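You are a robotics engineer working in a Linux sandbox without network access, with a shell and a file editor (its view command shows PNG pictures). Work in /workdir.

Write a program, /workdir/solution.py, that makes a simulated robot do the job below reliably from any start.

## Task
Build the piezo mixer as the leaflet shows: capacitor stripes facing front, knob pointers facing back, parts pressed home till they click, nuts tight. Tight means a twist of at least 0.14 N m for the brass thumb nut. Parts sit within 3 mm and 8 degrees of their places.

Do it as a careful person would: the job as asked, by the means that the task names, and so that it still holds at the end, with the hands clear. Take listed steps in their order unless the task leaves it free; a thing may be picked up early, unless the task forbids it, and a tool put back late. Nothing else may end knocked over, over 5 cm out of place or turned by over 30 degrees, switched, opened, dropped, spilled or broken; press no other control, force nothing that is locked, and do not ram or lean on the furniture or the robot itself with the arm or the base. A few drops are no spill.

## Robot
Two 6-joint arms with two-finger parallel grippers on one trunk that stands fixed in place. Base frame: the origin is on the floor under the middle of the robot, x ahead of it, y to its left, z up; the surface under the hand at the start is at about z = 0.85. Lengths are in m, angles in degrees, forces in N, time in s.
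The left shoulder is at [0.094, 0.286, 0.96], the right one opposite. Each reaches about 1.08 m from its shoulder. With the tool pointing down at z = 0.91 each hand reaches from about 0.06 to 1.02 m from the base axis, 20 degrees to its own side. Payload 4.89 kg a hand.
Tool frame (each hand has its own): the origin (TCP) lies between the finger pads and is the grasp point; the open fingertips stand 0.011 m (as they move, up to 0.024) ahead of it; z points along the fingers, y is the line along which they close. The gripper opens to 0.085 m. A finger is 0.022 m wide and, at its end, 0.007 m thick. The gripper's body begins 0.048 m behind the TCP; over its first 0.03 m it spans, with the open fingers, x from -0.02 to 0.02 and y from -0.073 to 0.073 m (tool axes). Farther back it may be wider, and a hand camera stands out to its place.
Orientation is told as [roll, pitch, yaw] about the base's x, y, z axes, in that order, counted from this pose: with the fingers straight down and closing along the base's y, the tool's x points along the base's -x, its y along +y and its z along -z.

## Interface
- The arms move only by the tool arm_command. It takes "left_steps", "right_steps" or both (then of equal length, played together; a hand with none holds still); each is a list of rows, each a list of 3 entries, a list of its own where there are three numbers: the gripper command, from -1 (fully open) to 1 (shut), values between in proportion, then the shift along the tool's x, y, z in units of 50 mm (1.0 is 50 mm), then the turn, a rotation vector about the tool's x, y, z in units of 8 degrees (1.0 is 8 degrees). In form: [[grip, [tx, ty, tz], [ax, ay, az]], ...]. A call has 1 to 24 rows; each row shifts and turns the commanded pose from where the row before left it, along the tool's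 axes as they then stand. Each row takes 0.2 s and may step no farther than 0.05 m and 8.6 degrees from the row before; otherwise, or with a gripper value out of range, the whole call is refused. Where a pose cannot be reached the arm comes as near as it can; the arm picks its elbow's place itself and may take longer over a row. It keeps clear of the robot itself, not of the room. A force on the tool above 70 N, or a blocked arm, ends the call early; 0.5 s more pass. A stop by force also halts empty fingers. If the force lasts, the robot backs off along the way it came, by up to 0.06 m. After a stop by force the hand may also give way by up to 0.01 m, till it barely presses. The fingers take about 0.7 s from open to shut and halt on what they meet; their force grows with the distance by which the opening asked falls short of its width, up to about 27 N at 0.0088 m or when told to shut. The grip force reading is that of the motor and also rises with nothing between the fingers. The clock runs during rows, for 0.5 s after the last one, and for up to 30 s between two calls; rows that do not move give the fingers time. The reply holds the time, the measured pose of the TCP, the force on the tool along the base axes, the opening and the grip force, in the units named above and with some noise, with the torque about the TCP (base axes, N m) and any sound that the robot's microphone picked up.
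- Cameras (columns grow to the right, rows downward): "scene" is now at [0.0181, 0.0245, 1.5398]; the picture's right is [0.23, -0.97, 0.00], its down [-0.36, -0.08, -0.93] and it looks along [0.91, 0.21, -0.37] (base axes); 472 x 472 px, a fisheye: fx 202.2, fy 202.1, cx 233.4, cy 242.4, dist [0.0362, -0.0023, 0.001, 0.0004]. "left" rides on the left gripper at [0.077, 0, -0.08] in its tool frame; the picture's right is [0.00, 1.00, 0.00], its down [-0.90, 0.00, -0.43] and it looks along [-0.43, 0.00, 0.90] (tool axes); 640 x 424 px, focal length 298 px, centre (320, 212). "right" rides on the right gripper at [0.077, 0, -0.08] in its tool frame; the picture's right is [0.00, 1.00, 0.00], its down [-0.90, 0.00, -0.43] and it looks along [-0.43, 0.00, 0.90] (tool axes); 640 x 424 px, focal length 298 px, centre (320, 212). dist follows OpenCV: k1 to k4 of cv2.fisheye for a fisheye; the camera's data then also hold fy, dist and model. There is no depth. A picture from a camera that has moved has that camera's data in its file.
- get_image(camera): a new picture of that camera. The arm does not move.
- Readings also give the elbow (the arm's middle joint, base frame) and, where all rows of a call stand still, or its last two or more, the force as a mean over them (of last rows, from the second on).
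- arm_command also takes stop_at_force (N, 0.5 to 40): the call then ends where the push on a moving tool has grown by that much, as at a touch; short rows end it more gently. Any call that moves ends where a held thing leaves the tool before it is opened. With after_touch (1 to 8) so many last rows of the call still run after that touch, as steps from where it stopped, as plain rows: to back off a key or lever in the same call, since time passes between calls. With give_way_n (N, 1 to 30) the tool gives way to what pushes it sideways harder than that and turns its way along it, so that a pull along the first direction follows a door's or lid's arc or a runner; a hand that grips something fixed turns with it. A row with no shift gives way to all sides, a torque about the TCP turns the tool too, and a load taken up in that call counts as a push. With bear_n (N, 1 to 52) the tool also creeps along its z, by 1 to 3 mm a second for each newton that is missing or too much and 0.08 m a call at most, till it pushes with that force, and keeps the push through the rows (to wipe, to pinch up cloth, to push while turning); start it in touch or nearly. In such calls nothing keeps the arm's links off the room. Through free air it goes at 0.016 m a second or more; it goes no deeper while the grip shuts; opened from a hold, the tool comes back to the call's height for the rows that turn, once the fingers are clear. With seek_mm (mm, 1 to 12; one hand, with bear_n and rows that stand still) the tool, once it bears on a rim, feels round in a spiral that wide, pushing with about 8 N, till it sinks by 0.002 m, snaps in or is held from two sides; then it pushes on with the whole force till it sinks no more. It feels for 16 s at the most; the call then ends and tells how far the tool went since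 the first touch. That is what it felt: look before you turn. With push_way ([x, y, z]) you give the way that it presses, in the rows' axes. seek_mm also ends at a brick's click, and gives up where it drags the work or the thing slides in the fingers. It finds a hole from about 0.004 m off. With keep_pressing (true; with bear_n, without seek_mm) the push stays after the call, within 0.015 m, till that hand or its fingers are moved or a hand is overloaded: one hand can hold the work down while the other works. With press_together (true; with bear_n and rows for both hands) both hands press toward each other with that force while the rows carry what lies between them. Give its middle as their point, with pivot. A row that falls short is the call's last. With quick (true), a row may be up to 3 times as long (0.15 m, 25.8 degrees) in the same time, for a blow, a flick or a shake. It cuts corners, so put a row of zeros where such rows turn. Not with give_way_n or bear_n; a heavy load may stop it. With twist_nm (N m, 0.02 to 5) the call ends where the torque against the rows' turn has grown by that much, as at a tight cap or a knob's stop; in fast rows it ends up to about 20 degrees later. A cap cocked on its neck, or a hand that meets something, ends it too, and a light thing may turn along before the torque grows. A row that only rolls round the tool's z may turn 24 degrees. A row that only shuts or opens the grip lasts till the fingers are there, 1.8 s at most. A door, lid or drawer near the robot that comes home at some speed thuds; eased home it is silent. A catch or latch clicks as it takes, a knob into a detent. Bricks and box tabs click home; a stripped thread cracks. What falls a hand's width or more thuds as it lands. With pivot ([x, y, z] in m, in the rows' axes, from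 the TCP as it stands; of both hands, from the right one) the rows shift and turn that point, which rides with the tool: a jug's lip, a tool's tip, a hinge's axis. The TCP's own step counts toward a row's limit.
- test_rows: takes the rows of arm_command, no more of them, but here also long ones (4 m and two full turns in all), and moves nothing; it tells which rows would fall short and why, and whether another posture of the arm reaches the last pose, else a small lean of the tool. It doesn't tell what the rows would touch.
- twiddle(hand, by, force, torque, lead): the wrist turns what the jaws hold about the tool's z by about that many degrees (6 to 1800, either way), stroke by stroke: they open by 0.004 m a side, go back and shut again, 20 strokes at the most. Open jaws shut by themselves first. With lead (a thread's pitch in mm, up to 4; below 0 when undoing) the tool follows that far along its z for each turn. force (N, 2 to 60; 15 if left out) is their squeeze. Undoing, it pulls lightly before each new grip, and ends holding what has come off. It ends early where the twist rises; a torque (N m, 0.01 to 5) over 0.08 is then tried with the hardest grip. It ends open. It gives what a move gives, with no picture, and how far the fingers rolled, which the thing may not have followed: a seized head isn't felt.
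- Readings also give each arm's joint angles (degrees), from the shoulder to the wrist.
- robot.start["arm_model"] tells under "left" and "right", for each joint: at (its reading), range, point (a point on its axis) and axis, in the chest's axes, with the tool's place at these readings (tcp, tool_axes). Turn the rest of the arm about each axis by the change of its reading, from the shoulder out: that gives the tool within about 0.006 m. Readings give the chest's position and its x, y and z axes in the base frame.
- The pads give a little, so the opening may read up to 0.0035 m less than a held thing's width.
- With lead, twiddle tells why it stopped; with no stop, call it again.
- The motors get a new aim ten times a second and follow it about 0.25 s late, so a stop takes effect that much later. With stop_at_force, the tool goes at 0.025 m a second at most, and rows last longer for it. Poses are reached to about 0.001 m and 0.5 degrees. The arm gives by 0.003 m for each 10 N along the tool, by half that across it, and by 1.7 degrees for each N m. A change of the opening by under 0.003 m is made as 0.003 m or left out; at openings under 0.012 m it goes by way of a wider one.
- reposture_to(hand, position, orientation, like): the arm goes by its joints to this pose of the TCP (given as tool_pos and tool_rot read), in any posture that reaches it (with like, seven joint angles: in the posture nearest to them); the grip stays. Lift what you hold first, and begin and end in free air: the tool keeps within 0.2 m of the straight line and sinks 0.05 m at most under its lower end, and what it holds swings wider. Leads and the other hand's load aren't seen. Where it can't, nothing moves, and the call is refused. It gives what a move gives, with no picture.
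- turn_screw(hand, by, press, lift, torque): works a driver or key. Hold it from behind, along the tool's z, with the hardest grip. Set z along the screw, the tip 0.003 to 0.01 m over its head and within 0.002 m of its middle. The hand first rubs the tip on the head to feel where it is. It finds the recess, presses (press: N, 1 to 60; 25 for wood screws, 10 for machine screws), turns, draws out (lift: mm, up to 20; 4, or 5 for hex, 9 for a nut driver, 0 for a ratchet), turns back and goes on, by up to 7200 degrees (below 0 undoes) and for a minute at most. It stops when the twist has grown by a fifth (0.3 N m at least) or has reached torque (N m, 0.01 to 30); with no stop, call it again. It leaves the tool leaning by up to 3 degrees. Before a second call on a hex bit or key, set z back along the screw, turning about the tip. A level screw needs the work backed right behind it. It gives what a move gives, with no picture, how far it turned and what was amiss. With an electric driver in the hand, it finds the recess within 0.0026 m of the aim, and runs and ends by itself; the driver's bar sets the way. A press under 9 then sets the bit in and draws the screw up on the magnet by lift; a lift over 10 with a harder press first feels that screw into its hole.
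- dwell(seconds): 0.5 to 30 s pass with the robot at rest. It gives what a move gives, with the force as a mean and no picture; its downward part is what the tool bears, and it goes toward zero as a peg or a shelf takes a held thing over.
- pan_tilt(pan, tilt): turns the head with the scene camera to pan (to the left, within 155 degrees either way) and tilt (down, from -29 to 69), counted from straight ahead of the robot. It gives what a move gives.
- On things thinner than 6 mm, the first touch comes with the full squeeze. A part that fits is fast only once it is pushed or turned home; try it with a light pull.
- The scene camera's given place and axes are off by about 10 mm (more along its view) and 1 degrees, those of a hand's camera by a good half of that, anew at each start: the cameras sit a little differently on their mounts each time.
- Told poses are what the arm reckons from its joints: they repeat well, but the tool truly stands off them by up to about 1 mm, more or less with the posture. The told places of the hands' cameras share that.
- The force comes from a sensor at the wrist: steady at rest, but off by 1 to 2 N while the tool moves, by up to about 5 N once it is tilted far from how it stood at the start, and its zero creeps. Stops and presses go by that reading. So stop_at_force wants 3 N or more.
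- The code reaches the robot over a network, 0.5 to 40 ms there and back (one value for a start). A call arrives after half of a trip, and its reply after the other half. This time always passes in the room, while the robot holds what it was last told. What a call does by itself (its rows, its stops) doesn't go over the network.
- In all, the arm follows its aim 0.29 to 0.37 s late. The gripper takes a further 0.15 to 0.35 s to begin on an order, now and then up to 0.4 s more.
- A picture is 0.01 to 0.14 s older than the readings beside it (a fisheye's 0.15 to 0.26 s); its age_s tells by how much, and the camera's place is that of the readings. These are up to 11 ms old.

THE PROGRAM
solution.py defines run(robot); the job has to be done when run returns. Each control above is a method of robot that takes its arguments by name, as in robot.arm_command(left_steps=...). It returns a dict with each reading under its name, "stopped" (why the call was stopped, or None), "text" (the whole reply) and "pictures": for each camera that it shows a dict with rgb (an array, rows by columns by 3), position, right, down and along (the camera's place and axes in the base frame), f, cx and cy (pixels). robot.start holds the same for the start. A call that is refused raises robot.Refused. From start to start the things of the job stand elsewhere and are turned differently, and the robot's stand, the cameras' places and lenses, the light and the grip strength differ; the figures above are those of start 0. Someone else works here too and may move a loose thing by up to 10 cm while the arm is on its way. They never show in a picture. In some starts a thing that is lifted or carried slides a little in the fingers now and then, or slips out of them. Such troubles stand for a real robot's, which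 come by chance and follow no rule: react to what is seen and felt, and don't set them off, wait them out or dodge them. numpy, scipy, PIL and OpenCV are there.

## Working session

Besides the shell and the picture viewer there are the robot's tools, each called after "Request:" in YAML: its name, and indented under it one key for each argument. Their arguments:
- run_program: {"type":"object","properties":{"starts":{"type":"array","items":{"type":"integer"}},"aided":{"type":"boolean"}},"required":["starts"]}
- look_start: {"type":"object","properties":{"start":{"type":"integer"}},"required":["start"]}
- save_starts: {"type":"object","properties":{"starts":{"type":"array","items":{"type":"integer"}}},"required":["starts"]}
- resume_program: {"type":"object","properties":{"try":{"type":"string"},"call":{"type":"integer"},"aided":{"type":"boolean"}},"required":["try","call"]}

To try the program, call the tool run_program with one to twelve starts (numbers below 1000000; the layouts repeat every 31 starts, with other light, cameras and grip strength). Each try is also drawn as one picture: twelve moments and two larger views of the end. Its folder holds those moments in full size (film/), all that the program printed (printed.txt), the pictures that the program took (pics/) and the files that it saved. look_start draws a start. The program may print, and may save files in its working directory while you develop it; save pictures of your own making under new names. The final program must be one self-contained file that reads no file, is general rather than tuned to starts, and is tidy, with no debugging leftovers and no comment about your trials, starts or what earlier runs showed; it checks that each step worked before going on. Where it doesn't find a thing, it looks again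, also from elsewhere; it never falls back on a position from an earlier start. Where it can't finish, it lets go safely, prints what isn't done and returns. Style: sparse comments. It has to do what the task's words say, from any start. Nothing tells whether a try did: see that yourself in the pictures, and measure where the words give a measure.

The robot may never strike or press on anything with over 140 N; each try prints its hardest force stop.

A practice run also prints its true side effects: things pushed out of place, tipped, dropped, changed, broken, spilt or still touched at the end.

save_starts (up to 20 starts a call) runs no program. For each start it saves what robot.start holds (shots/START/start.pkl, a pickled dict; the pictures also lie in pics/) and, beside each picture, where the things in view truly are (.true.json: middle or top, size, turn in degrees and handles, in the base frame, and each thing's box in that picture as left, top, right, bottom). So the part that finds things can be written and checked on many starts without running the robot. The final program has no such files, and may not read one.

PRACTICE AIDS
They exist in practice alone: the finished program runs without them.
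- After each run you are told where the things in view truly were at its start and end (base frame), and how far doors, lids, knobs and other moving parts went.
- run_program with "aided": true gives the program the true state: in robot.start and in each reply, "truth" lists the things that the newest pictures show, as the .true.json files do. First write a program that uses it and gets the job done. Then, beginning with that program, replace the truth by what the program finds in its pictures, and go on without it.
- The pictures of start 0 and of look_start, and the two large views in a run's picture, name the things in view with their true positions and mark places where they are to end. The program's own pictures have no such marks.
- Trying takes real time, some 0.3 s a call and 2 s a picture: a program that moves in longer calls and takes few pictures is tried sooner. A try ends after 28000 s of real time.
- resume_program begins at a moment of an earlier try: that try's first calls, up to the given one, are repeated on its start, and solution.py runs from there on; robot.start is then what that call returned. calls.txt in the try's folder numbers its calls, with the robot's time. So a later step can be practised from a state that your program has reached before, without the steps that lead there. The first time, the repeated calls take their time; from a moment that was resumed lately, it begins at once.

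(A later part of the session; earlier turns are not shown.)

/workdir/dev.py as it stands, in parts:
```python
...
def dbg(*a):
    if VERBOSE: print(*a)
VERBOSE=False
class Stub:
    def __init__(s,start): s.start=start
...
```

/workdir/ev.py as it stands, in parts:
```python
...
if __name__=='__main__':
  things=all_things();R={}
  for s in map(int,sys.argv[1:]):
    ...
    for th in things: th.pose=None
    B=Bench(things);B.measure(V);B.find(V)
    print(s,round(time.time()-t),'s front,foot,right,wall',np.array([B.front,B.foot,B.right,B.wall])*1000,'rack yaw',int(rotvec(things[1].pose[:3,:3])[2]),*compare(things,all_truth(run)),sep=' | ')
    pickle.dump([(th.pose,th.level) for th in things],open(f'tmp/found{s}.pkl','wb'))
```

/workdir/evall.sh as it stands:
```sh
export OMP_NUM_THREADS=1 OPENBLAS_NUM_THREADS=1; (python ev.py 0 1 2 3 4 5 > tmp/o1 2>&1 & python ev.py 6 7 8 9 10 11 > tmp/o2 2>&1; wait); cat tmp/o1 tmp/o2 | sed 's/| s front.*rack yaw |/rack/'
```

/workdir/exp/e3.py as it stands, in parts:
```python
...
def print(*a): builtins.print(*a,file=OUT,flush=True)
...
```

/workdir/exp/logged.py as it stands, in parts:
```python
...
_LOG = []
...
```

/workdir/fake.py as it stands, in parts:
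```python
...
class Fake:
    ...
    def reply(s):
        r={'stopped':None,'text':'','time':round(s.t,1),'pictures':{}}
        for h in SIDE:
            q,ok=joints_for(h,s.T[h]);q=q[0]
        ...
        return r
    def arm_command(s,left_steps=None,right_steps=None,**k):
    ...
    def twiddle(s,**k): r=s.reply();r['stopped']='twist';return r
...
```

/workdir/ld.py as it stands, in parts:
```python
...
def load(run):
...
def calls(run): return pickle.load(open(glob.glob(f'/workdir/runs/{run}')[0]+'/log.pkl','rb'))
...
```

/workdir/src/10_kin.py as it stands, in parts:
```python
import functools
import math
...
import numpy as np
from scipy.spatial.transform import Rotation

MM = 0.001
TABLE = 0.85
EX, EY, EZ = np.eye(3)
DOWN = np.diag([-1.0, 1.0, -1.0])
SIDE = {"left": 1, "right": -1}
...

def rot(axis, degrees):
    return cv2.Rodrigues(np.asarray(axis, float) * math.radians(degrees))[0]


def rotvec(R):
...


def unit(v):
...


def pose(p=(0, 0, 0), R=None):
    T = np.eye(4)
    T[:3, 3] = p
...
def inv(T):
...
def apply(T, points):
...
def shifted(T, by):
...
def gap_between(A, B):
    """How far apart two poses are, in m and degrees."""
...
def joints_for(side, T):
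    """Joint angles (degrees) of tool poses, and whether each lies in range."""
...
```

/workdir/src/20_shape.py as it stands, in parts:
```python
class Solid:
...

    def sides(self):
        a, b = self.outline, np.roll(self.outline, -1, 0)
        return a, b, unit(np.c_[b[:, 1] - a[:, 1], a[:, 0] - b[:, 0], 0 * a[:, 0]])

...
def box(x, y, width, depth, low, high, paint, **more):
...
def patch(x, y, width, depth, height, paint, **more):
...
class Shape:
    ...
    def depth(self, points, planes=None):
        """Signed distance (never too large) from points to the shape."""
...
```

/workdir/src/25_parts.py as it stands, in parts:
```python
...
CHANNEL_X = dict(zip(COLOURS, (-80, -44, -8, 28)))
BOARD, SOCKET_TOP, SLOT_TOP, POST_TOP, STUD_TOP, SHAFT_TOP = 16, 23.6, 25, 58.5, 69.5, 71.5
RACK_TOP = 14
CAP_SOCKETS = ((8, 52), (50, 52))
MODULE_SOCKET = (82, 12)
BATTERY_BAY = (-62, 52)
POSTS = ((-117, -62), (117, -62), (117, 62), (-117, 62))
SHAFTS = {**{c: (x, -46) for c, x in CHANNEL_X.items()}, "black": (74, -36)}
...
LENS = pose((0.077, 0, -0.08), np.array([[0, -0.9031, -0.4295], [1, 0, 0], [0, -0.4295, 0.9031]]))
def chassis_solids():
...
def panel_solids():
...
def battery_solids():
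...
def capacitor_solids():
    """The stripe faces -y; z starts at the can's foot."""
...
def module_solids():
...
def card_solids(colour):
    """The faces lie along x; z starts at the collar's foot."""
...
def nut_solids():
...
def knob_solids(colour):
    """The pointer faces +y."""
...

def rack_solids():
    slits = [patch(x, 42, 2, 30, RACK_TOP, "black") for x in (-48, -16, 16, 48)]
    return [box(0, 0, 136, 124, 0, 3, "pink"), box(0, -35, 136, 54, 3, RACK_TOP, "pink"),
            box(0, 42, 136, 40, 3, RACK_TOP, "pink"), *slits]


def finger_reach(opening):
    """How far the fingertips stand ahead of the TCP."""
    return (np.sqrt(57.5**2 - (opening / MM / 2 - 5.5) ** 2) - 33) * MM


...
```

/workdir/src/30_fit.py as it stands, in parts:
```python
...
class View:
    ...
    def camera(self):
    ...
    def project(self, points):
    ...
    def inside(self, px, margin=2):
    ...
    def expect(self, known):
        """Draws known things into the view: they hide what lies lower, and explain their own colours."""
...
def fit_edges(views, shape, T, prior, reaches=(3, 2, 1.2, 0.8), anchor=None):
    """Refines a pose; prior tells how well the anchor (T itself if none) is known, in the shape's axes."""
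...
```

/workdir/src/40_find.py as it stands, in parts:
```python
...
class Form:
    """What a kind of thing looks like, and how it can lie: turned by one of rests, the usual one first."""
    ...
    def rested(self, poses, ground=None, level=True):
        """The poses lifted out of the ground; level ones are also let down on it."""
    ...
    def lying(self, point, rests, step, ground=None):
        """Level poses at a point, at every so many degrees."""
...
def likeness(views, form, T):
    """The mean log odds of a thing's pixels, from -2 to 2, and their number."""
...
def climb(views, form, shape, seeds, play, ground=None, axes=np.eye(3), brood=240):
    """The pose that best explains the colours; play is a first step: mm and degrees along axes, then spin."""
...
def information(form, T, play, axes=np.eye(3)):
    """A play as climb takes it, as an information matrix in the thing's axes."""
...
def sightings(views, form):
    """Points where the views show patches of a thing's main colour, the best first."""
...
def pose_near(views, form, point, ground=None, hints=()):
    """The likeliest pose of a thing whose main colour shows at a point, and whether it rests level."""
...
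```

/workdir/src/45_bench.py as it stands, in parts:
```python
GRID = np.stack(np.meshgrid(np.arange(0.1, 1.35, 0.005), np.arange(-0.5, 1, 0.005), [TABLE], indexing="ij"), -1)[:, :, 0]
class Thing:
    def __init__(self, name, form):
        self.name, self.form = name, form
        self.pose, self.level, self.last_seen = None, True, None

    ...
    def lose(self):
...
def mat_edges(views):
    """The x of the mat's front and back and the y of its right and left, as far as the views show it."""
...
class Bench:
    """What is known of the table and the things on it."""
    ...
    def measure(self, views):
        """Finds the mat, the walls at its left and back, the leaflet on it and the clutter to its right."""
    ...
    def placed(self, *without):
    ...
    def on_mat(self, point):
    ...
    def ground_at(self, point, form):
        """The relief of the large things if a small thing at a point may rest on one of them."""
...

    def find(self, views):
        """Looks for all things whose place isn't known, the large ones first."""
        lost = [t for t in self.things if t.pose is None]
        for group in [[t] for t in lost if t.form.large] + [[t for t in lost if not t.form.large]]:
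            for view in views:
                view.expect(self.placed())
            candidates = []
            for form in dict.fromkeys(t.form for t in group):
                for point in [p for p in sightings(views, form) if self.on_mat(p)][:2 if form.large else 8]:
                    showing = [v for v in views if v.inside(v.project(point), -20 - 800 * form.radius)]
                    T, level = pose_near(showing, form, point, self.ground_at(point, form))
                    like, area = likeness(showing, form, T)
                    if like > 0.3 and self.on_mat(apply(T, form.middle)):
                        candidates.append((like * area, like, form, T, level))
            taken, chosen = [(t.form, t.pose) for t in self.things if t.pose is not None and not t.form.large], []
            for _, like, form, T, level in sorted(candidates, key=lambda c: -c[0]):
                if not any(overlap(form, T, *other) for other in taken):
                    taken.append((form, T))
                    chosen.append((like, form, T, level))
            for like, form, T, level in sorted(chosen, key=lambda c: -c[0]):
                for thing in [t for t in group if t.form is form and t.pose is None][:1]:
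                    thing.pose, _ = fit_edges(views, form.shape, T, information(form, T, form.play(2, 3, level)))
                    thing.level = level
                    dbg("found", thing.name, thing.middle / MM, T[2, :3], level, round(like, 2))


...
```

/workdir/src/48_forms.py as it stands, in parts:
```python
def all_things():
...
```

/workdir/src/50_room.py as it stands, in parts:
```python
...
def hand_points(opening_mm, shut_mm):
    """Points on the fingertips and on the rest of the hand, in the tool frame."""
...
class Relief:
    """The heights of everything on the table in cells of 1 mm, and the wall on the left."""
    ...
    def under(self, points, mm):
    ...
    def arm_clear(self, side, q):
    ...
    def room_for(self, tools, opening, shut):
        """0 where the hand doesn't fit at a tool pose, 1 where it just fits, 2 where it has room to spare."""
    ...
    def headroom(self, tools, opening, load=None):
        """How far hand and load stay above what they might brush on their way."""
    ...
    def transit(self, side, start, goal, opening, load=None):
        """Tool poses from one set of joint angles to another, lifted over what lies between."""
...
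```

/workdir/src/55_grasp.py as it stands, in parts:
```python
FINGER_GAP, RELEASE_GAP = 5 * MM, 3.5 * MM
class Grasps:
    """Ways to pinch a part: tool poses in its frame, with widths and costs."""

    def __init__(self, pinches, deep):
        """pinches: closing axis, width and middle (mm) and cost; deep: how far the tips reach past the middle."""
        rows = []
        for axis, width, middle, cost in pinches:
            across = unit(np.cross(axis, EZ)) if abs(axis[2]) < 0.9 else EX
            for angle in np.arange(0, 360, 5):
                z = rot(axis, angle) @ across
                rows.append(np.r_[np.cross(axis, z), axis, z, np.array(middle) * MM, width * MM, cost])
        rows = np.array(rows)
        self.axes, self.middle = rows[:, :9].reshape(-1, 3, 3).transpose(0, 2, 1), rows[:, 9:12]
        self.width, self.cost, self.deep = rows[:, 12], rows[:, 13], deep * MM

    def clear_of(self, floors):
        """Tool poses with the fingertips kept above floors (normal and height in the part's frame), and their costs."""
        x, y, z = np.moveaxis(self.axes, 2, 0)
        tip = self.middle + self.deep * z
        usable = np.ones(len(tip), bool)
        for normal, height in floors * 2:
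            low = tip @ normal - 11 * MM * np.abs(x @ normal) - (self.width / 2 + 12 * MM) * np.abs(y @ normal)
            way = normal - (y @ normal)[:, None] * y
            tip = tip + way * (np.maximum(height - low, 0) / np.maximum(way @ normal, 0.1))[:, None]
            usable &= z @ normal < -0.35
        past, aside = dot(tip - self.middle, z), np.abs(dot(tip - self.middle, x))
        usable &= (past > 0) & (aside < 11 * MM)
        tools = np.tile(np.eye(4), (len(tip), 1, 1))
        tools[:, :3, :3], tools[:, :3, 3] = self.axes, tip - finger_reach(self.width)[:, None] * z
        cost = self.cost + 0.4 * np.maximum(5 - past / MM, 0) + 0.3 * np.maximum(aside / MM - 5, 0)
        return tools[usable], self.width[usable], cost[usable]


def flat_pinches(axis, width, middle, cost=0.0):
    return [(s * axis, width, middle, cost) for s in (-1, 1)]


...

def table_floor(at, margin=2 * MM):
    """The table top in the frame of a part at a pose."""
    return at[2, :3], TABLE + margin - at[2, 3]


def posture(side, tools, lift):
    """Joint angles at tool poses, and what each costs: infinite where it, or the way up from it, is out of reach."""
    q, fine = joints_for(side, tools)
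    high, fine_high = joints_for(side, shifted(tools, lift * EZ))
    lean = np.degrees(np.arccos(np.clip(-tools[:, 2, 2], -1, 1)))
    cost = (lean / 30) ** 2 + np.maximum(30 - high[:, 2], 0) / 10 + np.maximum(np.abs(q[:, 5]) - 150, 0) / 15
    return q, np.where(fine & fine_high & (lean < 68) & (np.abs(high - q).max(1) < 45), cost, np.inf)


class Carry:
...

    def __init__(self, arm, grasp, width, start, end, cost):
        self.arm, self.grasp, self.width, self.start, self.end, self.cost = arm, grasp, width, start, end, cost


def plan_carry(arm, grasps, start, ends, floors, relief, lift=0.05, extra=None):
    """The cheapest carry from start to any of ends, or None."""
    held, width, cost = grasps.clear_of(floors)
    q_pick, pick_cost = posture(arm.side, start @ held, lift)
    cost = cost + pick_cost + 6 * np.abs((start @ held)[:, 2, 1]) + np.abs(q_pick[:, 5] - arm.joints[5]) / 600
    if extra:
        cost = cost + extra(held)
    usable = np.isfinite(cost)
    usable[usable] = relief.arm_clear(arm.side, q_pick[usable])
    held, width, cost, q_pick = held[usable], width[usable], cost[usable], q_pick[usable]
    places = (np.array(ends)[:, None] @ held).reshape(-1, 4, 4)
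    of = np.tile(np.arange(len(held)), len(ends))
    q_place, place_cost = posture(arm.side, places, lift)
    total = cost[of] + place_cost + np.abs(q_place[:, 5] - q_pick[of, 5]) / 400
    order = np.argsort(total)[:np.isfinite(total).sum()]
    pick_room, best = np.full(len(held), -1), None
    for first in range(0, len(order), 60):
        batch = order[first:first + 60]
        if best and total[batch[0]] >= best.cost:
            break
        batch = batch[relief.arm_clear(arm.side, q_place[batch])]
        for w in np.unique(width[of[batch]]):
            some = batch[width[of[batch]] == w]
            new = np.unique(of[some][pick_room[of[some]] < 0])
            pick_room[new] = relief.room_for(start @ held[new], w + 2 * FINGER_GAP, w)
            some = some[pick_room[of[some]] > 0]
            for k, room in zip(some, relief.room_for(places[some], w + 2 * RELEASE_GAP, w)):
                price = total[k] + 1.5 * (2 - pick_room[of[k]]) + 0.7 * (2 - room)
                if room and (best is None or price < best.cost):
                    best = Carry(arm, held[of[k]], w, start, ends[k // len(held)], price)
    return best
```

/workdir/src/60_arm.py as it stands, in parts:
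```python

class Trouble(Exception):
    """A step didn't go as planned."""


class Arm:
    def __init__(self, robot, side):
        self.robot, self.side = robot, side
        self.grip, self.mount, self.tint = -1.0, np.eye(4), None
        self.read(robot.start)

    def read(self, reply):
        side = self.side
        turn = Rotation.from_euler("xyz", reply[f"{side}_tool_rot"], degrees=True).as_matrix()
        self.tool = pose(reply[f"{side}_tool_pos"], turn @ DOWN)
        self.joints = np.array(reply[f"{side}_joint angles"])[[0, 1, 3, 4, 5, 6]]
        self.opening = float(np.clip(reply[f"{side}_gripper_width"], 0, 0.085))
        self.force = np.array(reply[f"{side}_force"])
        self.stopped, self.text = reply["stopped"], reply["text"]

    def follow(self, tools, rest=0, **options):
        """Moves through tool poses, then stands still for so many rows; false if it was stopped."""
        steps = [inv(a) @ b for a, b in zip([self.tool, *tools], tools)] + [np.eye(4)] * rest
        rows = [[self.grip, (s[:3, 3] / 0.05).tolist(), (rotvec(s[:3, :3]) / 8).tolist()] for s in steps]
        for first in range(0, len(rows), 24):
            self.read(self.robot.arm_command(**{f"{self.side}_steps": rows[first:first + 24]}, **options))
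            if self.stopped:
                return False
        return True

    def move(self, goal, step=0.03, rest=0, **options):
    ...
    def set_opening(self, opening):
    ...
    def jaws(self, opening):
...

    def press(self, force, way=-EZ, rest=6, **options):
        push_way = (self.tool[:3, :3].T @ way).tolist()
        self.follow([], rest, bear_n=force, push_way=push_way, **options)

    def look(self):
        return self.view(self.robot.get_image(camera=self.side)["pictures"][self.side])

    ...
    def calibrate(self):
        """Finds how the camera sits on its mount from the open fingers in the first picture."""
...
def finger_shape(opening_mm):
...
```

```bash
cd /workdir && rm src/48_forms.py && python - <<'E'
s=open('src/25_parts.py').read()
a=s.index('def rack_solids');b=s.index('def finger_reach')
s=s[:a]+'''def rack_solids():
    slits = [patch(x, 41.5, 2, 30, 14, "black") for x in (-49.5, -16.5, 16.5, 49.5)]
    return [box(0, 0, 136, 124, 0, 3, "pink"), box(0, -35.5, 136, 53, 3, 14, "pink"), box(0, 41, 136, 42, 3, 14, "pink"), *slits]


'''+s[b:]
s=s.replace('RACK_TOP = 14\n','')
open('src/25_parts.py','w').write(s)

s=open('src/20_shape.py').read()
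s=s.replace('''    def sides(self):''','''    def moved(self, T):
        twin = copy.copy(self)
        twin.at = T @ self.at
        return twin

    def sides(self):''')
open('src/20_shape.py','w').write(s)
s=open('src/10_kin.py').read()
s=s.replace('import functools','import copy\nimport functools').replace('from scipy.spatial','from scipy.optimize import linear_sum_assignment\nfrom scipy.spatial')
s=s.replace('''def rot(axis''','''class Trouble(Exception):
    """A step didn't go as planned."""


def rot(axis''',1)
open('src/10_kin.py','w').write(s)

s=open('src/55_grasp.py').read()
a=s.index('    def __init__(self, pinches');b=s.index('    def clear_of')
s=s[:a]+'''    def __init__(self, pinches, angles=range(0, 360, 5)):
        """angles: of the fingers about the closing axis; at 0 they lie across the part, at 90 they point down it."""
        rows = []
        for axis, width, middle, deep, cost in pinches:
            for angle in angles:
                z = rot(axis, angle) @ np.cross(axis, EZ)
                rows.append(np.r_[np.cross(axis, z), axis, z, np.r_[middle, width, deep] * MM, cost])
        rows = np.array(rows)
        self.axes, self.middle = rows[:, :9].reshape(-1, 3, 3).transpose(0, 2, 1), rows[:, 9:12]
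        self.width, self.deep, self.cost = rows[:, 12], rows[:, 13:14], rows[:, 14]

'''+s[b:]
a=s.index('def flat_pinches');b=s.index('def table_floor')
s=s[:a]+'''def flat_pinches(axis, width, height, deep, cost=0.0, y=0.0):
    """Pinches of two faces at a height of the part (mm), with the fingertips reaching deep past that point."""
    return [(s * axis, width, (0, y, height), deep, cost) for s in (-1, 1)]


def round_pinches(width, height, deep, cost=0.0, step=10):
    return [(rot(EZ, angle) @ EY, width, (0, 0, height), deep, cost) for angle in range(0, 360, step)]


'''+s[b:]
s=s.replace('''def posture(side, tools, lift):''','''def posture(side, tools, lift=0.05):''')
s=s.replace('floors, relief, lift=0.05, extra=None):\n    """The cheapest carry from start to any of ends, or None."""','floors, relief, extra=None):\n    """The cheapest carry from start to any of ends, or None; extra gives further costs of grasps."""').replace('start @ held, lift)','start @ held)').replace('places, lift)','places)')
s=s.replace('''    held, width, cost = grasps.clear_of(floors)
''','''    held, width, cost = grasps.clear_of(floors)
    if not len(held):
        return None
''').replace('''    usable = np.isfinite(cost)
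    usable[usable] = relief.arm_clear(arm.side, q_pick[usable])
''','''    usable = np.isfinite(cost) & relief.arm_clear(arm.side, q_pick)
    if not usable.any():
        return None
''')
s=s.replace('''    def __init__(self, arm, grasp, width, start, end, cost):
        self.arm, self.grasp, self.width, self.start, self.end, self.cost = arm, grasp, width, start, end, cost
''','''    def __init__(self, arm, grasp, width, end, cost):
        self.arm, self.grasp, self.width, self.end, self.cost = arm, grasp, width, end, cost
''').replace('w, start, ends[','w, ends[')
open('src/55_grasp.py','w').write(s)

s=open('src/40_find.py').read()
s+='''

def refit(views, form, T, play, ground=None, axes=np.eye(3), any_spin=False):
    """Refines a pose by colours, then by edges; also gives the share of its edges that are found."""
    start = T
    if not form.large:
        spins = np.array([pose(R=rot(EZ, angle)) for angle in range(0, 360 if any_spin and form.spin else 1, 10)])
        T, _ = climb(views, form, form.sketch, T @ spins, play, ground, axes)
        T, _ = climb(views, form, form.shape, T[None], play / 3, ground, axes, brood=48)
    return fit_edges(views, form.shape, T, information(form, T, play, axes), (3, 2, 1.2, 0.8)[not form.large:])
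'''.replace('    start = T\n','')
open('src/40_find.py','w').write(s)

s=open('src/45_bench.py').read()
a=s.index('    def find(self')
s=s[:a]+'''    def show(self, views, *without):
        for view in views:
            view.expect(self.placed(*without))

    def find(self, views):
        """Looks for all things whose place isn't known, the large ones first."""
        lost = [t for t in self.things if t.pose is None]
        for group in [[t] for t in lost if t.form.large] + [[t for t in lost if not t.form.large]]:
            if not group:
                continue
            self.show(views)
            sites = self.sites(views, dict.fromkeys(t.form for t in group))
            worth = [[site[t.form][0] if t.form in site else 0 for site in sites] for t in group]
            for row, column in zip(*linear_sum_assignment(worth, maximize=True)):
                if worth[row][column] > 0.3:
                    thing, (_, T, level) = group[row], sites[column][group[row].form]
                    form, play = thing.form, thing.form.play(2, 3, level)
                    turned = [T @ pose(R=rot(EZ, angle)) for angle in (0, 180)[:1 + (thing.name == "rack")]]
                    fits = [fit_edges(views, form.shape, at, information(form, at, play)) for at in turned]
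                    thing.pose, thing.level = max(fits, key=lambda fit: fit[1])[0], level
                    dbg("found", thing.name, thing.middle / MM, T[2, :3] * 10, level, round(worth[row][column], 2), ERR(thing))

    def sites(self, views, forms):
        """For each place where one of some forms may lie: how well each of them fits there, and how it would lie."""
        candidates = []
        for form in forms:
            for point in [p for p in sightings(views, form) if self.on_mat(p)][:2 if form.large else 8]:
                showing = [v for v in views if v.inside(v.project(point), -20 - 800 * form.radius)]
                T, level = pose_near(showing, form, point, self.ground_at(point, form))
                like, area = likeness(showing, form, T)
                free = not any(overlap(form, T, t.form, t.pose) for t in self.things if t.pose is not None)
                if like > 0.3 and free and self.on_mat(apply(T, form.middle)):
                    candidates.append((like * area, like, form, T, level))
        leaders, sites = [], []
        for odds, like, form, T, level in sorted(candidates, key=lambda c: -c[0]):
            same = [i for i, (_, other, at) in enumerate(leaders) if overlap(form, T, other, at) or overlap(other, at, form, T)]
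            if not same:
                same = [len(sites)]
                leaders.append((odds, form, T))
                sites.append({})
            sites[same[0]].setdefault(form, (like * odds / leaders[same[0]][0], T, level))
        return sites

    def review(self, view, *without):
        """Looks anew for things that a view should show and doesn't."""
        for thing in [t for t in self.things if t.pose is not None and t not in without]:
            distance = np.linalg.norm(thing.middle - view.camera[:3, 3])
            if distance < 0.4 and view.inside(view.project(thing.middle), 20):
                self.show([view], thing)
                like, area = likeness([view], thing.form, thing.pose)
                if like < -0.2 and area > 0.5 * thing.form.area * (view.f / distance) ** 2:
                    dbg("LOST", thing.name, round(like, 2), int(area), ERR(thing))
                    thing.lose()
                    self.find([view])

    def track(self, thing, views, mm, degrees):
        """Refines the pose of a thing on the table from close views; false if they show that it isn't there."""
        form, ground = thing.form, self.ground_at(thing.middle, thing.form)
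        self.show(views, thing)
        T, found = refit(views, form, thing.pose, form.play(mm, degrees, thing.level), ground, any_spin=True)
        like, area = likeness(views, form, T)
        dbg("  track", thing.name, DIFF(thing.pose, T), "found", round(found, 2), "like", round(like, 2), int(area), ERR(thing, T))
        if area > 300 and (like < 0.5 or found < 0.3):
            thing.lose()
        elif area > 300:
            thing.pose = T
        return thing.pose is not None

    def relief(self, *without):
        return Relief(self.placed(*without), self.wall)

    def free_spots(self, relief):
        """Bare places on the mat, those that both hands reach best coming first."""
        points = GRID[::2, ::2].reshape(-1, 3)
        x, y = points[:, 0], points[:, 1]
        points = points[(x > self.front + 0.07) & (x < self.foot - 0.1) & (y > self.right + 0.06) & (y < self.wall - 0.2)]
        points, spots = points[relief.under(points, 56) <= TABLE + MM], []
        for point in points[np.argsort(np.hypot(points[:, 0] - 0.42, points[:, 1] - 0.03))]:
            if len(spots) < 4 and all(np.linalg.norm(point - spot) > 0.07 for spot in spots):
                spots.append(point)
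        return spots


def overlap(form, T, other, at):
    """Whether a good part of a thing would lie inside another."""
    return np.mean(other.shape.depth(apply(inv(at) @ T, form.body)) < -MM) > 0.15
'''
open('src/45_bench.py','w').write(s)

s=open('src/60_arm.py').read()
a=s.index('class Trouble');b=s.index('class Arm');s=s[:a]+s[b:]
s=s.replace('''        self.read(robot.start)
''','''        self.load, self.held, self.clicked = None, np.eye(4), False
        self.read(robot.start)
''').replace('''        self.force = np.array(reply[f"{side}_force"])
        self.stopped, self.text = reply["stopped"], reply["text"]
''','''        self.stopped = reply["stopped"] or ""
        self.clicked |= any(sound in str(reply.get("heard")) for sound in ("snap", "click"))
        if self.load:
            self.load.pose = self.tool @ self.held
''')
s=s.replace('''        for first in range(0, len(rows), 24):
            self.read(self.robot.arm_command(**{f"{self.side}_steps": rows[first:first + 24]}, **options))
            if self.stopped:
                return False
        return True
''','''        return self.send(rows, **options)

    def send(self, rows, **options):
        for first in range(0, len(rows), 24):
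            self.read(self.robot.arm_command(**{f"{self.side}_steps": rows[first:first + 24]}, **options))
            if self.load and self.opening < self.width - 6 * MM:
                raise Trouble(f"the {self.load.name} slipped out of the fingers")
            if self.stopped:
                return False
        return True

    def roll(self, degrees, **options):
        count = math.ceil(abs(degrees) / 23.9)
        return self.send([[self.grip, [0, 0, 0], [0, 0, degrees / count / 8]]] * count, **options)
''').replace('self.load, self.held, self.clicked = None, np.eye(4), False','self.load, self.held, self.width, self.clicked = None, np.eye(4), 0.0, False')
s=s.replace('''    def press(self, force, way=-EZ, rest=6, **options):
        push_way = (self.tool[:3, :3].T @ way).tolist()
        self.follow([], rest, bear_n=force, push_way=push_way, **options)
''','''    def grasp(self, thing, width):
        self.jaws(0)
        if abs(self.opening - width) > 4 * MM:
            raise Trouble(f"the fingers didn't close on the {thing.name} as expected")
        self.load, self.held, self.width = thing, inv(self.tool) @ thing.pose, width

    def release(self, gap=RELEASE_GAP):
        self.load = None
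        self.jaws(self.width + 2 * gap)

    def load_points(self):
        return apply(self.held, self.load.form.body) if self.load else None

    def press(self, force, rest=6, **options):
        """Pushes straight down."""
        self.follow([], rest, bear_n=force, push_way=(-self.tool[2, :3]).tolist(), **options)
''')
open('src/60_arm.py','w').write(s)
E
cat > src/65_kinds.py <<'E'


def on_chassis(place, height, yaw=0):
    return pose(np.r_[place, height] * MM, rot(EZ, yaw))


class Kind:
    """A kind of part: how it is held, how its seat takes it and which turns of it are alike.

    Above its seat it first touches at the height rim; the fingertips stay above floor in its own frame (mm).
    Parts that never lie upright have grasps to give them to the other hand with.
    """

    def __init__(self, name, form, pinches, floor, rim, turns=(0,), lean=25, give=None):
        self.name, self.form, self.grasps, self.give = name, form, Grasps(pinches), give
        self.floor, self.rim, self.lean = (EZ, floor * MM), rim * MM, lean
        self.turns = [pose(R=rot(EZ, turn)) for turn in turns]

    def steep(self, grasps):
        """Costs of grasps for putting the part in."""
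        lean = np.degrees(np.arccos(np.clip(-grasps[:, 2, 2], -1, 1)))
        return np.where(lean < self.lean + 1, lean / 25, np.inf)


def leaflet_steps():
    """The parts and their seats on the chassis, in the leaflet's order."""
    upright, on_side, on_head = np.eye(3), rot(EX, 90), rot(EX, 180)
    rolled = [upright, *(on_side @ rot(EZ, angle) for angle in range(0, 360, 60)), on_head]
    battery = Kind("battery", Form(battery_solids(), "teal", 4.5, [upright, on_side]),
                   flat_pinches(EY, 26, 10, 8), 8.5, 8)
    capacitor = Kind("capacitor", Form(capacitor_solids(), "purple", 3.5, rolled, spin=1),
                     round_pinches(21.3, 13, 8) + round_pinches(21.3, 20.5, 5, 1.5), 3, 7.3,
                     give=Grasps(round_pinches(21.3, 0.5, 8, step=5), [0]))
    module = Kind("module", Form(module_solids(), "orange", 4.5, [upright, on_side, on_head]),
                  [p for axis in (EX, EY) for p in flat_pinches(axis, 27.8, 8, 8) + flat_pinches(axis, 27.8, 11, 3, 1)],
                  2.5, 6.8, range(0, 360, 90))
    panel = Kind("panel", Form(panel_solids(), "grey", 8, stand=12),
                 flat_pinches(EY, 29.4, 12, 8, y=6.5) + flat_pinches(EX, 52, 12, 8, y=6.5), 5, 13, lean=35)
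    nut = Kind("nut", Form(nut_solids(), "brass", 3, [upright, on_side], yaw=0), round_pinches(20, 5, 3), 2, 9.3,
               range(0, 360, 30), lean=0)
    steps = [(battery, on_chassis(BATTERY_BAY, BOARD + 0.5))]
    steps += [(capacitor, on_chassis(place, SOCKET_TOP + 0.7)) for place in CAP_SOCKETS]
    steps += [(module, on_chassis(MODULE_SOCKET, SOCKET_TOP + 0.7))]
    for colour, x in CHANNEL_X.items():
        sides = flat_pinches(EY, 38.3, 15, 8) + flat_pinches(EY, 38.3, 15, 2.5, 1)
        card = Kind(f"{colour} card", Form(card_solids(colour), colour, 4, [rot(EY, 90), on_head]),
                    flat_pinches(EX, 11.6, 19, 7) + sides, 4, 5.5, (0, 180), give=Grasps(sides, range(-15, 16, 5)))
        steps += [(card, on_chassis((x, 0), SLOT_TOP + 2))]
    steps += [(panel, on_chassis((0, 0), POST_TOP - 0.4))] + [(nut, on_chassis(place, 60.7)) for place in POSTS]
    for colour, place in SHAFTS.items():
        knob = Kind(f"{colour} knob", Form(knob_solids(colour), colour, 3, rolled, spin=1),
                    round_pinches(26 if colour == "black" else 19, 8, 5), 3, 10.5)
        steps += [(knob, on_chassis(place, 61.2))]
    return steps
E
cat > src/70_route.py <<'E'


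def cheapest(carries):
    return min(filter(None, carries), key=lambda carry: carry.cost, default=None)


class Planner:
    """Finds the way of one part to its seat: in one hand, from hand to hand, or first to a stop-over."""

    def __init__(self, arms, bench, kind, thing, seats):
        self.arms, self.kind, self.seats = arms, kind, seats
        self.relief = bench.relief(thing)
        self.spots = bench.free_spots(self.relief)

    def finish(self, start):
        """The one or two carries that bring the part from a pose into its seat, or None."""
        kind = self.kind
        direct = cheapest(plan_carry(arm, kind.grasps, start, self.seats, [table_floor(start), kind.floor], self.relief,
                                     kind.steep) for arm in self.arms)
        routes = [[direct]] if direct else []
        if kind.give and not (direct and direct.cost < 4):
            routes += filter(None, (self.hand_over(start, *pair) for pair in (self.arms, self.arms[::-1])))
        return min(routes, key=lambda route: sum(carry.cost for carry in route) - 3 * len(route), default=None)

    def hand_over(self, start, giver, taker):
        kind, side = self.kind, SIDE[taker.side]
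        give = plan_carry(giver, kind.give, start, [start], [table_floor(start)], self.relief)
        if not give:
            return None
        fingers = finger_shape(round(give.width / MM))

        def clear_of_giver(grasps):
            cost = kind.steep(grasps)
            usable = np.flatnonzero(np.isfinite(cost))
            into = inv(give.grasp) @ grasps[usable]
            tips = hand_points(round(min(kind.grasps.width) / MM) + 14, round(min(kind.grasps.width) / MM))[0][::3]
            gap = fingers.depth(tips @ into[:, :3, :3].transpose(0, 2, 1) + into[:, None, :3, 3]).min(1)
            cost[usable] += np.where(gap > 2 * MM, np.maximum(5 - gap / MM, 0) / 3, np.inf)
            return cost

        for spot in self.spots:
            offer = pose(spot + 0.085 * EZ, rot(EX, 45 * side) @ rot(EZ, 90 * side) @ DOWN)
            q, cost = posture(giver.side, offer[None])
            if np.isfinite(cost[0]) and self.relief.arm_clear(giver.side, q)[0]:
                give.end = offer @ inv(give.grasp)
                take = plan_carry(taker, kind.grasps, give.end, self.seats, [kind.floor], self.relief, clear_of_giver)
                if take:
                    return [give, take]
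        return None

    def stop_over(self, start, onward=True):
        """A carry to a bare spot from where the part can go on, or else at least lies nearer to upright."""
        form, fallback = self.kind.form, None
        rests = [rest for rest in form.rests if not (self.kind.give and rest[2, 2] > 0.9)]
        for spot in self.spots:
            for rest in rests:
                ends = list(form.lying(spot, [rest], 30))
                for _ in range(3):
                    floors = [table_floor(start), table_floor(ends[0])]
                    carry = cheapest(plan_carry(arm, self.kind.grasps, start, ends, floors, self.relief) for arm in self.arms)
                    if not carry:
                        break
                    if not onward or self.finish(carry.end):
                        return carry
                    if rest[2, 2] > start[2, 2] + 0.5:
                        fallback = fallback or carry
                    ends = [end for end in ends if gap_between(end, carry.end)[1] > 40]
        return fallback
E
cat > src/80_job.py <<'E'


CRUISE = TABLE + 0.095
PITCH = 1.25 * MM
WRIST_SWEEP = 166


class Job:
    def __init__(self, robot):
        self.robot, self.steps = robot, leaflet_steps()
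        self.arms = self.left, self.right = Arm(robot, "left"), Arm(robot, "right")
        self.mixer = Thing("chassis", Form(chassis_solids(), "board", 9))
        parts = [Thing(kind.name, kind.form) for kind, _ in self.steps]
        self.bench = Bench([self.mixer, Thing("rack", Form(rack_solids(), "pink", 7)), *parts])
        self.kinds = {kind.form: kind for kind, _ in self.steps}
        self.target = None

    def survey(self):
        for arm in self.arms:
            arm.calibrate()
        views = [self.left.view(self.robot.start["pictures"]["left"])]
        wall = mat_edges(views)[3]
        for arm, y in ((self.right, wall - 0.63), (self.left, wall - 0.27)):
            for x, lean in ((0.36, 0), (0.72, 15), (0.58, 0)):
                arm.move(pose((x, y, TABLE + 0.28), rot(EY, -lean) @ DOWN), 0.045)
                views.append(arm.look())
            if arm is self.right:
                arm.move(self.parking(arm), 0.045)
        self.bench.measure(views)
        self.bench.find(views)

    def parking(self, arm):
        return pose((0.35, -0.38, TABLE + 0.23) if arm is self.right else (0.4, min(0.38, self.bench.wall - 0.22), TABLE + 0.5), DOWN)

    def use(self, arm):
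        """Takes the other arm out of the way."""
        other = self.right if arm is self.left else self.left
        if gap_between(other.tool, self.parking(other))[0] > 0.02:
            self.travel(other, self.parking(other))

    def aloft(self, arm, tool):
        """The pose straight above a tool pose at which hand and load clear everything, as far as the arm reaches."""
        points = np.concatenate([*hand_points(20, 20), *([arm.load_points()] if arm.load else [])])
        lifts = np.linspace(0, max(0, CRUISE - apply(tool, points)[:, 2].min()), 12)
        tools = shifted(np.tile(tool, (12, 1, 1)), lifts[:, None] * EZ)
        return tools[max(1, np.cumprod(joints_for(arm.side, tools)[1]).sum()) - 1]

    def rise(self, arm, **options):
        top = self.aloft(arm, arm.tool)
        if gap_between(top, arm.tool)[0] > 5 * MM and not arm.move(top, **options):
            raise Trouble("the hand was held back")

    def travel(self, arm, goal):
        self.rise(arm)
        relief = self.bench.relief(*(a.load for a in self.arms))
        way = relief.transit(arm.side, arm.joints, joints_for(arm.side, goal)[0][0], arm.opening, arm.load_points())
        if way is None:
            raise Trouble("there is no free way for the arm")
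        arrived = arm.follow(way)
        distance, angle = gap_between(arm.tool, goal)
        if not arrived or distance > 0.01 or angle > 3:
            raise Trouble("the arm didn't get to its goal")

    def view_of(self, point, distance, unlike=None):
        """A picture of a point from a distance, from another side than the view unlike."""
        turns = np.array([rot(EZ, yaw) @ rot(EY, lean) @ DOWN for yaw in range(0, 360, 20) for lean in (20, 5, -10, -25)])
        tools = np.array([pose(point - turn @ apply(LENS, (0, -0.2 * distance, distance)), turn) for turn in turns])
        relief, sight = self.bench.relief(), unit(point - (tools @ LENS)[:, :3, 3])
        usable = relief.headroom(tools, 0.085) > 0.025
        if unlike:
            usable &= sight @ unit(point - unlike.camera[:3, 3]) < 0.75
        options = []
        for arm in self.arms:
            q, cost = posture(arm.side, tools, 0)
            cost = cost + np.abs(q - arm.joints).max(1) / 60 + (arm is self.right) + 3 * sight[:, 2]
            options += [(c, arm, tool) for c, tool in zip(np.where(usable & relief.arm_clear(arm.side, q), cost, np.inf), tools)]
        cost, arm, tool = min(options, key=lambda option: option[0])
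        if not np.isfinite(cost):
            return None
        self.use(arm)
        self.rise(arm)
        arm.set_opening(0.085)
        self.travel(arm, tool)
        return arm.look()

    def search(self, thing):
        """Looks for a thing where it was last seen, then all over the mat."""
        bench = self.bench
        points = [] if thing.last_seen is None else [np.r_[thing.last_seen[:2], TABLE]] * 2
        points += [np.array([x, y, TABLE]) for x in np.linspace(bench.front + 0.12, bench.foot - 0.08, 3)
                   for y in np.linspace(bench.wall - 0.13, bench.right + 0.13, 3)]
        view = None
        for point in points:
            if thing.pose is None and (view := self.view_of(point, 0.3, view) or self.view_of(point, 0.3)):
                bench.review(view)
                bench.find([view])
        if thing.pose is None:
            raise Trouble(f"the {thing.name} can't be found")

    def inspect(self, thing):
        """Looks closely, from two sides, at a thing and its neighbours."""
        point, views = thing.middle, []
        for _ in range(2):
            views += filter(None, [self.view_of(point, 0.17, views[0] if views else None)])
        near = {t: t.pose for t in self.bench.things
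                if t.pose is not None and not t.form.large and np.linalg.norm(t.middle - point) < 0.06}
        if views:
            for other in near:
                other.lose()
            self.bench.find(views)

    def plan(self, kind, seat):
        """A part of a kind, its next carries, and whether they end in the seat."""
        bench, seats = self.bench, [self.mixer.pose @ seat @ turn for turn in kind.turns]
        things = [t for t in bench.things if t.form is kind.form and t.pose is not None]
        planners = {thing: Planner(self.arms, bench, kind, thing, seats) for thing in things}
        routes = [(thing, route) for thing in things if (route := planners[thing].finish(thing.pose))]
        if routes:
            return *min(routes, key=lambda r: sum(carry.cost for carry in r[1])), True
        for thing in things:
            if carry := planners[thing].stop_over(thing.pose):
                return thing, [carry], False
        for other in bench.things:
            if other.pose is not None and not other.form.large and other not in things and any(
                    np.linalg.norm(other.middle - thing.middle) < 0.06 for thing in things):
                if carry := Planner(self.arms, bench, self.kinds[other.form], other, []).stop_over(other.pose, False):
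                    return other, [carry], False
        self.target = things[0] if things else None
        raise Trouble(f"there is no way to take the {kind.name}")

    def pick(self, thing, carry):
        """Takes a thing from the table; false if it doesn't lie as planned."""
        arm, planned, opening = carry.arm, thing.pose, carry.width + 2 * FINGER_GAP
        self.use(arm)
        self.rise(arm)
        arm.set_opening(opening)
        self.travel(arm, self.aloft(arm, planned @ carry.grasp))
        for back, mm, degrees in ((0.035, 3, 8), (0.01, 1.5, 3)):
            view = arm.look()
            self.bench.review(view, thing)
            if not self.bench.track(thing, [view], mm, degrees):
                self.bench.find([view])
                return False
            tool = thing.pose @ carry.grasp
            distance, angle = gap_between(tool, planned @ carry.grasp)
            if distance > 0.01 or angle > 12 or not self.bench.relief(thing).room_for(tool[None], opening, carry.width)[0]:
                return False
            way_in = unit(EZ - tool[2, 1] * tool[:3, 1])
            if not arm.move(shifted(tool, back * way_in), stop_at_force=8):
                raise Trouble("the hand met something on its way down")
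        if not arm.move(tool, 3 * MM, stop_at_force=6) and gap_between(arm.tool, tool)[0] > 2.5 * MM:
            raise Trouble(f"the fingers didn't get round the {thing.name}")
        arm.grasp(thing, carry.width)
        self.rise(arm)
        return True

    def track_load(self, arm, views):
        """Finds how the load sits in the fingers, allowing for a slide only where the pictures show one."""
        thing, axes = arm.load, arm.tool[:3, :3]
        form = thing.form
        self.bench.show(views, thing)
        fits = []
        for play in ((1.5, 0.5, 0.2, 0.3, 0.3, 0.5 * form.yaw, 3 * form.spin), (3, 0.5, 3, 0.3, 6, 0.5 * form.yaw, 3 * form.spin)):
            T, found = refit(views, form, thing.pose, np.array(play), axes=axes)
            like, area = likeness(views, form, T)
            fits.append((T, found, like))
            dbg("  held", thing.name, DIFF(thing.pose, T, axes), "found", round(found, 2), "like", round(like, 2), int(area), ERR(thing, T))
        T, found, like = fits[int(fits[1][1] > fits[0][1] + 0.08)]
        if like < 0.3:
            raise Trouble(f"the {thing.name} sits askew in the fingers")
        thing.pose, arm.held = T, inv(arm.tool) @ T

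    def put_down(self, arm, end):
        thing = arm.load
        self.travel(arm, self.aloft(arm, end @ inv(arm.held)))
        self.track_load(arm, [arm.look()])
        tool = end @ inv(arm.held)
        if arm.move(shifted(tool, 0.01 * EZ), stop_at_force=6):
            arm.move(shifted(tool, -6 * MM * EZ), 2 * MM, stop_at_force=4)
        arm.release()
        thing.pose, thing.level = thing.form.rested(thing.pose[None])[0], True
        self.rise(arm)

    def hand_over(self, give, take):
        giver, taker, thing = give.arm, take.arm, give.arm.load
        self.travel(giver, give.end @ inv(giver.held))
        taker.set_opening(take.width + 0.014)
        self.travel(taker, thing.pose @ take.grasp @ pose(-0.06 * EZ))
        views = [giver.look(), taker.look()]
        views[0].hands, views[1].hands = (views[0].hands + views[1].hands,) * 2
        self.track_load(giver, views)
        tool = thing.pose @ take.grasp
        taker.move(tool @ pose(-0.035 * EZ), stop_at_force=6)
        if not taker.move(tool, stop_at_force=5):
            raise Trouble(f"the second hand didn't get round the {thing.name}")
        taker.grasp(thing, take.width)
        giver.release(7 * MM)
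        giver.move(giver.tool @ pose(-0.06 * EZ), stop_at_force=8)
        self.use(taker)

    def line_up(self, arm, kind, seat):
        """Brings the load to just above its seat, steering by the pictures."""
        thing = arm.load
        self.travel(arm, self.aloft(arm, self.mixer.pose @ seat @ inv(arm.held)))
        for height in (6 * MM, 2 * MM):
            view = arm.look()
            self.track_load(arm, [view])
            if not self.bench.track(self.mixer, [view], 2, 1):
                self.bench.find([view])
                return False
            tool = self.mixer.pose @ seat @ inv(arm.held)
            above = shifted(tool, (kind.rim + height) * EZ)
            if not joints_for(arm.side, [tool, above])[1].all():
                raise Trouble(f"the seat of the {thing.name} is out of reach")
            if not arm.move(above, stop_at_force=6):
                raise Trouble(f"the {thing.name} met something above its seat")
        return True

    def height_of(self, thing, seat):
        return (inv(self.mixer.pose @ seat) @ thing.pose)[2, 3]

    def insert(self, arm, kind, seat):
        thing = arm.load
        for _ in range(4):
            if self.mixer.pose is None:
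                break
            if not self.line_up(arm, kind, seat):
                continue
            arm.clicked, force = False, {"panel": 12, "nut": 8}.get(kind.name, 28)
            arm.press(force, seek_mm=4)
            dbg("  pressed", arm.clicked, (inv(self.mixer.pose @ seat) @ thing.pose)[:3, 3] / MM)
            if kind.name == "nut":
                return self.screw(arm, seat)
            if kind.name == "panel" and self.height_of(thing, seat) > 2 * MM:
                arm.press(force, seek_mm=3)
            if arm.clicked or self.height_of(thing, seat) < (2 * MM if kind.name == "panel" else kind.rim - 2 * MM):
                arm.release()
                if not arm.clicked and kind.name != "panel":
                    self.tap(arm, thing, seat)
                return None
            self.rise(arm)
        raise Trouble(f"the {thing.name} didn't find its seat")

    def tap(self, arm, thing, seat):
        """Pushes a part home with the shut fingertips."""
        top = apply(self.mixer.pose @ seat, thing.form.shape.outer[:, 2].max() * EZ)
        tool = pose(top - finger_reach(0) * arm.tool[:3, 2], arm.tool[:3, :3])
        arm.move(shifted(arm.tool, (tool[2, 3] - arm.tool[2, 3] + 0.012) * EZ), stop_at_force=8)
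        arm.jaws(0)
        arm.move(shifted(tool, 6 * MM * EZ), stop_at_force=6)
        arm.press(40, rest=10)
        dbg("  tapped", arm.clicked, (arm.tool[2, 3] - tool[2, 3]) / MM)
        if not arm.clicked and arm.tool[2, 3] - tool[2, 3] > MM:
            raise Trouble(f"the {thing.name} didn't click home")

    def screw(self, arm, seat):
        """Runs a nut down its stud in long strokes, then tightens it."""
        thing, sense = arm.load, -SIDE[arm.side]
        axis = thing.pose[:3, 3] * (1, 1, 0)
        turn = WRIST_SWEEP - sense * arm.joints[5]
        about = [pose(axis) @ pose(R=rot(EZ, -angle)) @ pose(-axis) for angle in np.linspace(0, turn, math.ceil(turn / 8) + 1)[1:]]
        arm.press(4, rest=2)
        free = arm.follow([T @ arm.tool for T in about], bear_n=4, twist_nm=0.1)
        for stroke in range(12):
            dbg("  stroke", stroke, free, self.height_of(thing, seat) / MM, arm.joints[5])
            if not free:
                break
            height = thing.pose[2, 3]
            arm.release()
            arm.move(pose(np.r_[axis[:2], arm.tool[2, 3]], arm.tool[:3, :3]))
            arm.roll(-WRIST_SWEEP - sense * arm.joints[5])
            arm.grasp(thing, arm.width)
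            arm.held[:2, 3] = 0
            free = arm.roll(2 * WRIST_SWEEP, bear_n=4, twist_nm=0.1)
        if free or self.height_of(thing, seat) > 3 * MM:
            raise Trouble("the nut didn't run down its thread")
        arm.load = None
        for torque in (0.2, 0.17):
            arm.read(self.robot.twiddle(hand=arm.side, by=180, torque=torque, lead=PITCH / MM))
            arm.set_opening(arm.opening)
            if "torque" in arm.stopped:
                return
        raise Trouble("the nut didn't come tight")

    def confirm(self, arm, thing, seat):
        """Checks that a part has stayed in its seat, and from then on counts it as part of the mixer."""
        thing.pose = self.mixer.pose @ seat
        arm.move(shifted(arm.tool, 0.03 * EZ), stop_at_force=8)
        arm.set_opening(0.085)
        self.rise(arm)
        view = arm.look()
        self.bench.track(self.mixer, [view], 2, 1)
        thing.pose, thing.level = (thing.pose if self.mixer.pose is None else self.mixer.pose @ seat), True
        self.bench.show([view], thing)
        T, found = refit([view], thing.form, thing.pose, thing.form.play(1, 3, True))
        like, area = likeness([view], thing.form, T)
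        dbg("  seated", thing.name, DIFF(thing.pose, T), "found", round(found, 2), "like", round(like, 2), int(area), ERR(thing, T))
        if like < 0.3 and area > 300:
            raise Trouble(f"the {thing.name} isn't in its seat")
        self.bench.things.remove(thing)
        solids = self.mixer.form.shape.solids + [solid.moved(seat) for solid in thing.form.shape.solids]
        self.mixer.form = Form(solids, "grey" if any(s.paint == "grey" for s in solids) else "board", 9)

    def advance(self, kind, seat):
        """Takes a part one leg of its way; true once it sits in its seat."""
        bench, parts = self.bench, [t for t in self.bench.things if t.form is kind.form]
        self.search(self.mixer)
        if all(t.pose is None for t in parts):
            self.search(parts[0])
        for thing in parts:
            if thing.pose is not None and not thing.form.large and not thing.inspected and any(
                    t.pose is not None and not t.level and not t.form.large and np.linalg.norm(t.middle - thing.middle) < 0.05
                    for t in bench.things):
                self.inspect(thing)
                thing.inspected = True
        thing, route, final = self.plan(kind, seat)
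        self.target, arm = thing, route[-1].arm
        dbg("plan", thing.name, final, [(c.arm.side, round(c.cost, 1), np.r_[c.grasp[:3, 3] / MM, c.grasp[:3, 2] * 10]) for c in route])
        if not self.pick(thing, route[0]):
            return False
        if not final:
            self.put_down(arm, route[0].end)
            return False
        if len(route) == 2:
            self.hand_over(*route)
        seat = min((seat @ turn for turn in kind.turns), key=lambda s: self.seat_cost(arm, kind, s, route[-1].end))
        self.insert(arm, kind, seat)
        self.confirm(arm, thing, seat)
        return True

    def seat_cost(self, arm, kind, seat, planned):
        if kind.name != "nut":
            return gap_between(self.mixer.pose @ seat, planned)[1]
        q, fine = joints_for(arm.side, self.mixer.pose @ seat @ inv(arm.held))
        return -SIDE[arm.side] * q[0, 5] if fine[0] and abs(q[0, 5]) < WRIST_SWEEP else np.inf

    def recover(self):
        """Lets go safely of whatever a hand holds, and takes both hands up."""
        for arm in self.arms:
            if arm.load and arm.opening < arm.width - 6 * MM:
                arm.load.lose()
                arm.load = None
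        for arm in sorted(self.arms, key=lambda arm: arm.load is not None):
            thing = arm.load
            if not thing:
                if arm.grip > 0.99 and arm.opening > 5 * MM:
                    arm.jaws(arm.opening + 2 * RELEASE_GAP)
                arm.move(arm.tool @ pose(-0.02 * EZ), stop_at_force=10)
                self.rise(arm, stop_at_force=15)
                continue
            self.use(arm)
            self.rise(arm, stop_at_force=12)
            spot = self.bench.free_spots(self.bench.relief(thing))[0]
            self.put_down(arm, thing.form.rested(shifted(thing.pose, spot - thing.middle)[None])[0])
            thing.lose()
        if self.target in self.bench.things and self.target.pose is not None and not self.target.form.large:
            self.inspect(self.target)

    def fit(self, kind, seat):
        troubles = 0
        for _ in range(14):
            try:
                if self.advance(kind, seat):
                    return
            except Trouble as trouble:
                dbg("TROUBLE", trouble)
                troubles += 1
                if troubles > 4:
                    raise
                self.recover()
        raise Trouble(f"the {kind.name} didn't get into its seat")


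def run(robot):
    job, done = Job(robot), 0
    try:
        job.survey()
        for kind, seat in job.steps:
            dbg("=====", kind.name)
            job.fit(kind, seat)
            done += 1
        for arm in job.arms:
            job.use(arm)
    except Trouble as trouble:
        print(f"Stopped: {trouble}. Not done:", ", ".join(kind.name for kind, _ in job.steps[done:]))
E
sed -i 's/self.pose, self.level, self.last_seen = None, True, None/self.pose, self.level, self.last_seen, self.inspected = None, True, None, False/' src/45_bench.py
cat >> exp/logged.py <<'E'


def DIFF(A, B, axes=np.eye(3)):
    return np.r_[axes.T @ (B[:3, 3] - A[:3, 3]) / MM, axes.T @ rotvec(B[:3, :3] @ A[:3, :3].T)]


def ERR(thing, T=None):
    T = thing.pose if T is None else T
    truth = next((r["truth"] for _, _, r in _LOG[::-1] if r.get("truth")), [])
    shape = thing.form.shape
    middle = apply(T, (0, 0, 0.037) if thing.name == "chassis" else shape.middle)
    c = [t for t in truth if all(w in t["name"] for w in thing.name.split())]
    if not c:
        return "E-"
    t = min(c, key=lambda t: np.linalg.norm(t["centre"] - middle))
    tilt = np.degrees(np.arccos(np.clip(T[2, 2], -1, 1)))
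    v = -T[:3, 2] if t["tilt"] > 60 else T[:3, 0]
    period = 90 if thing.name == "module" else 180 if "card" in thing.name or t["tilt"] > 60 else 360
    yaw = (np.degrees(np.arctan2(v[1], v[0])) - t["yaw"] + period / 2) % period - period / 2
    return f"E{((middle - t['centre']) / MM).round(1)} tilt {tilt:.0f}/{t['tilt']} yaw {0 if thing.name == 'nut' else yaw:.1f}"
E
python - <<'E'
s=open('dev.py').read()
s=s.replace('VERBOSE=False','VERBOSE=False\nERR=DIFF=lambda *a:""')
open('dev.py','w').write(s)
s=open('ev.py').read()
s=s.replace('things=all_things();R={}','things=Job(Stub(calls("008_start0")[0][2])).bench.things').replace("B.find(V)","B.find(V)").replace("[(th.pose,th.level) for th in things]","([(th.pose,th.level) for th in things],[V[0].tint,B.front,B.foot,B.right,B.wall])")
open('ev.py','w').write(s)
E
bash evall.sh
```

```text
0 | 22 rack -90 | red knob d[-1. -2.  0.] tilt 0/0 yaw -18
1 | 24 rack -89
2 | 22 rack -90 | capacitor d[-4.  3. -0.] tilt 90/90 yaw 0 | panel d[-5. -0.  4.] tilt 1/0 yaw -0
3 | 28 rack -96
4 | 25 rack -89
5 | 21 rack -92 | nut d[ 4.  3. -0.] tilt 0/0 yaw 0 | red knob d[2. 3. 0.] tilt 0/0 yaw -13 | yellow knob d[-0.  1.  0.] tilt 0/0 yaw 14
6 | 21 rack -89
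7 | 24 rack -94 | yellow card d[-1.  6.  3.] tilt 92/39 yaw 0
8 | 28 rack -89 | panel d[-4.  2.  3.] tilt 1/0 yaw -0 | yellow knob d[-3.  1.  0.] tilt 0/0 yaw 25 | blue knob d[-3.  2.  0.] tilt 0/0 yaw -27
9 | 22 rack -86 | yellow card d[ 3.  3. -3.] tilt 77/77 yaw 0
10 | 19 rack -90 | yellow knob d[ 0. -2.  0.] tilt 0/0 yaw 23
11 | 21 rack -81 | module d[ 2.  1. -6.] tilt 0/7 yaw 0 | yellow knob d[-2.  1.  0.] tilt 0/0 yaw 15
```

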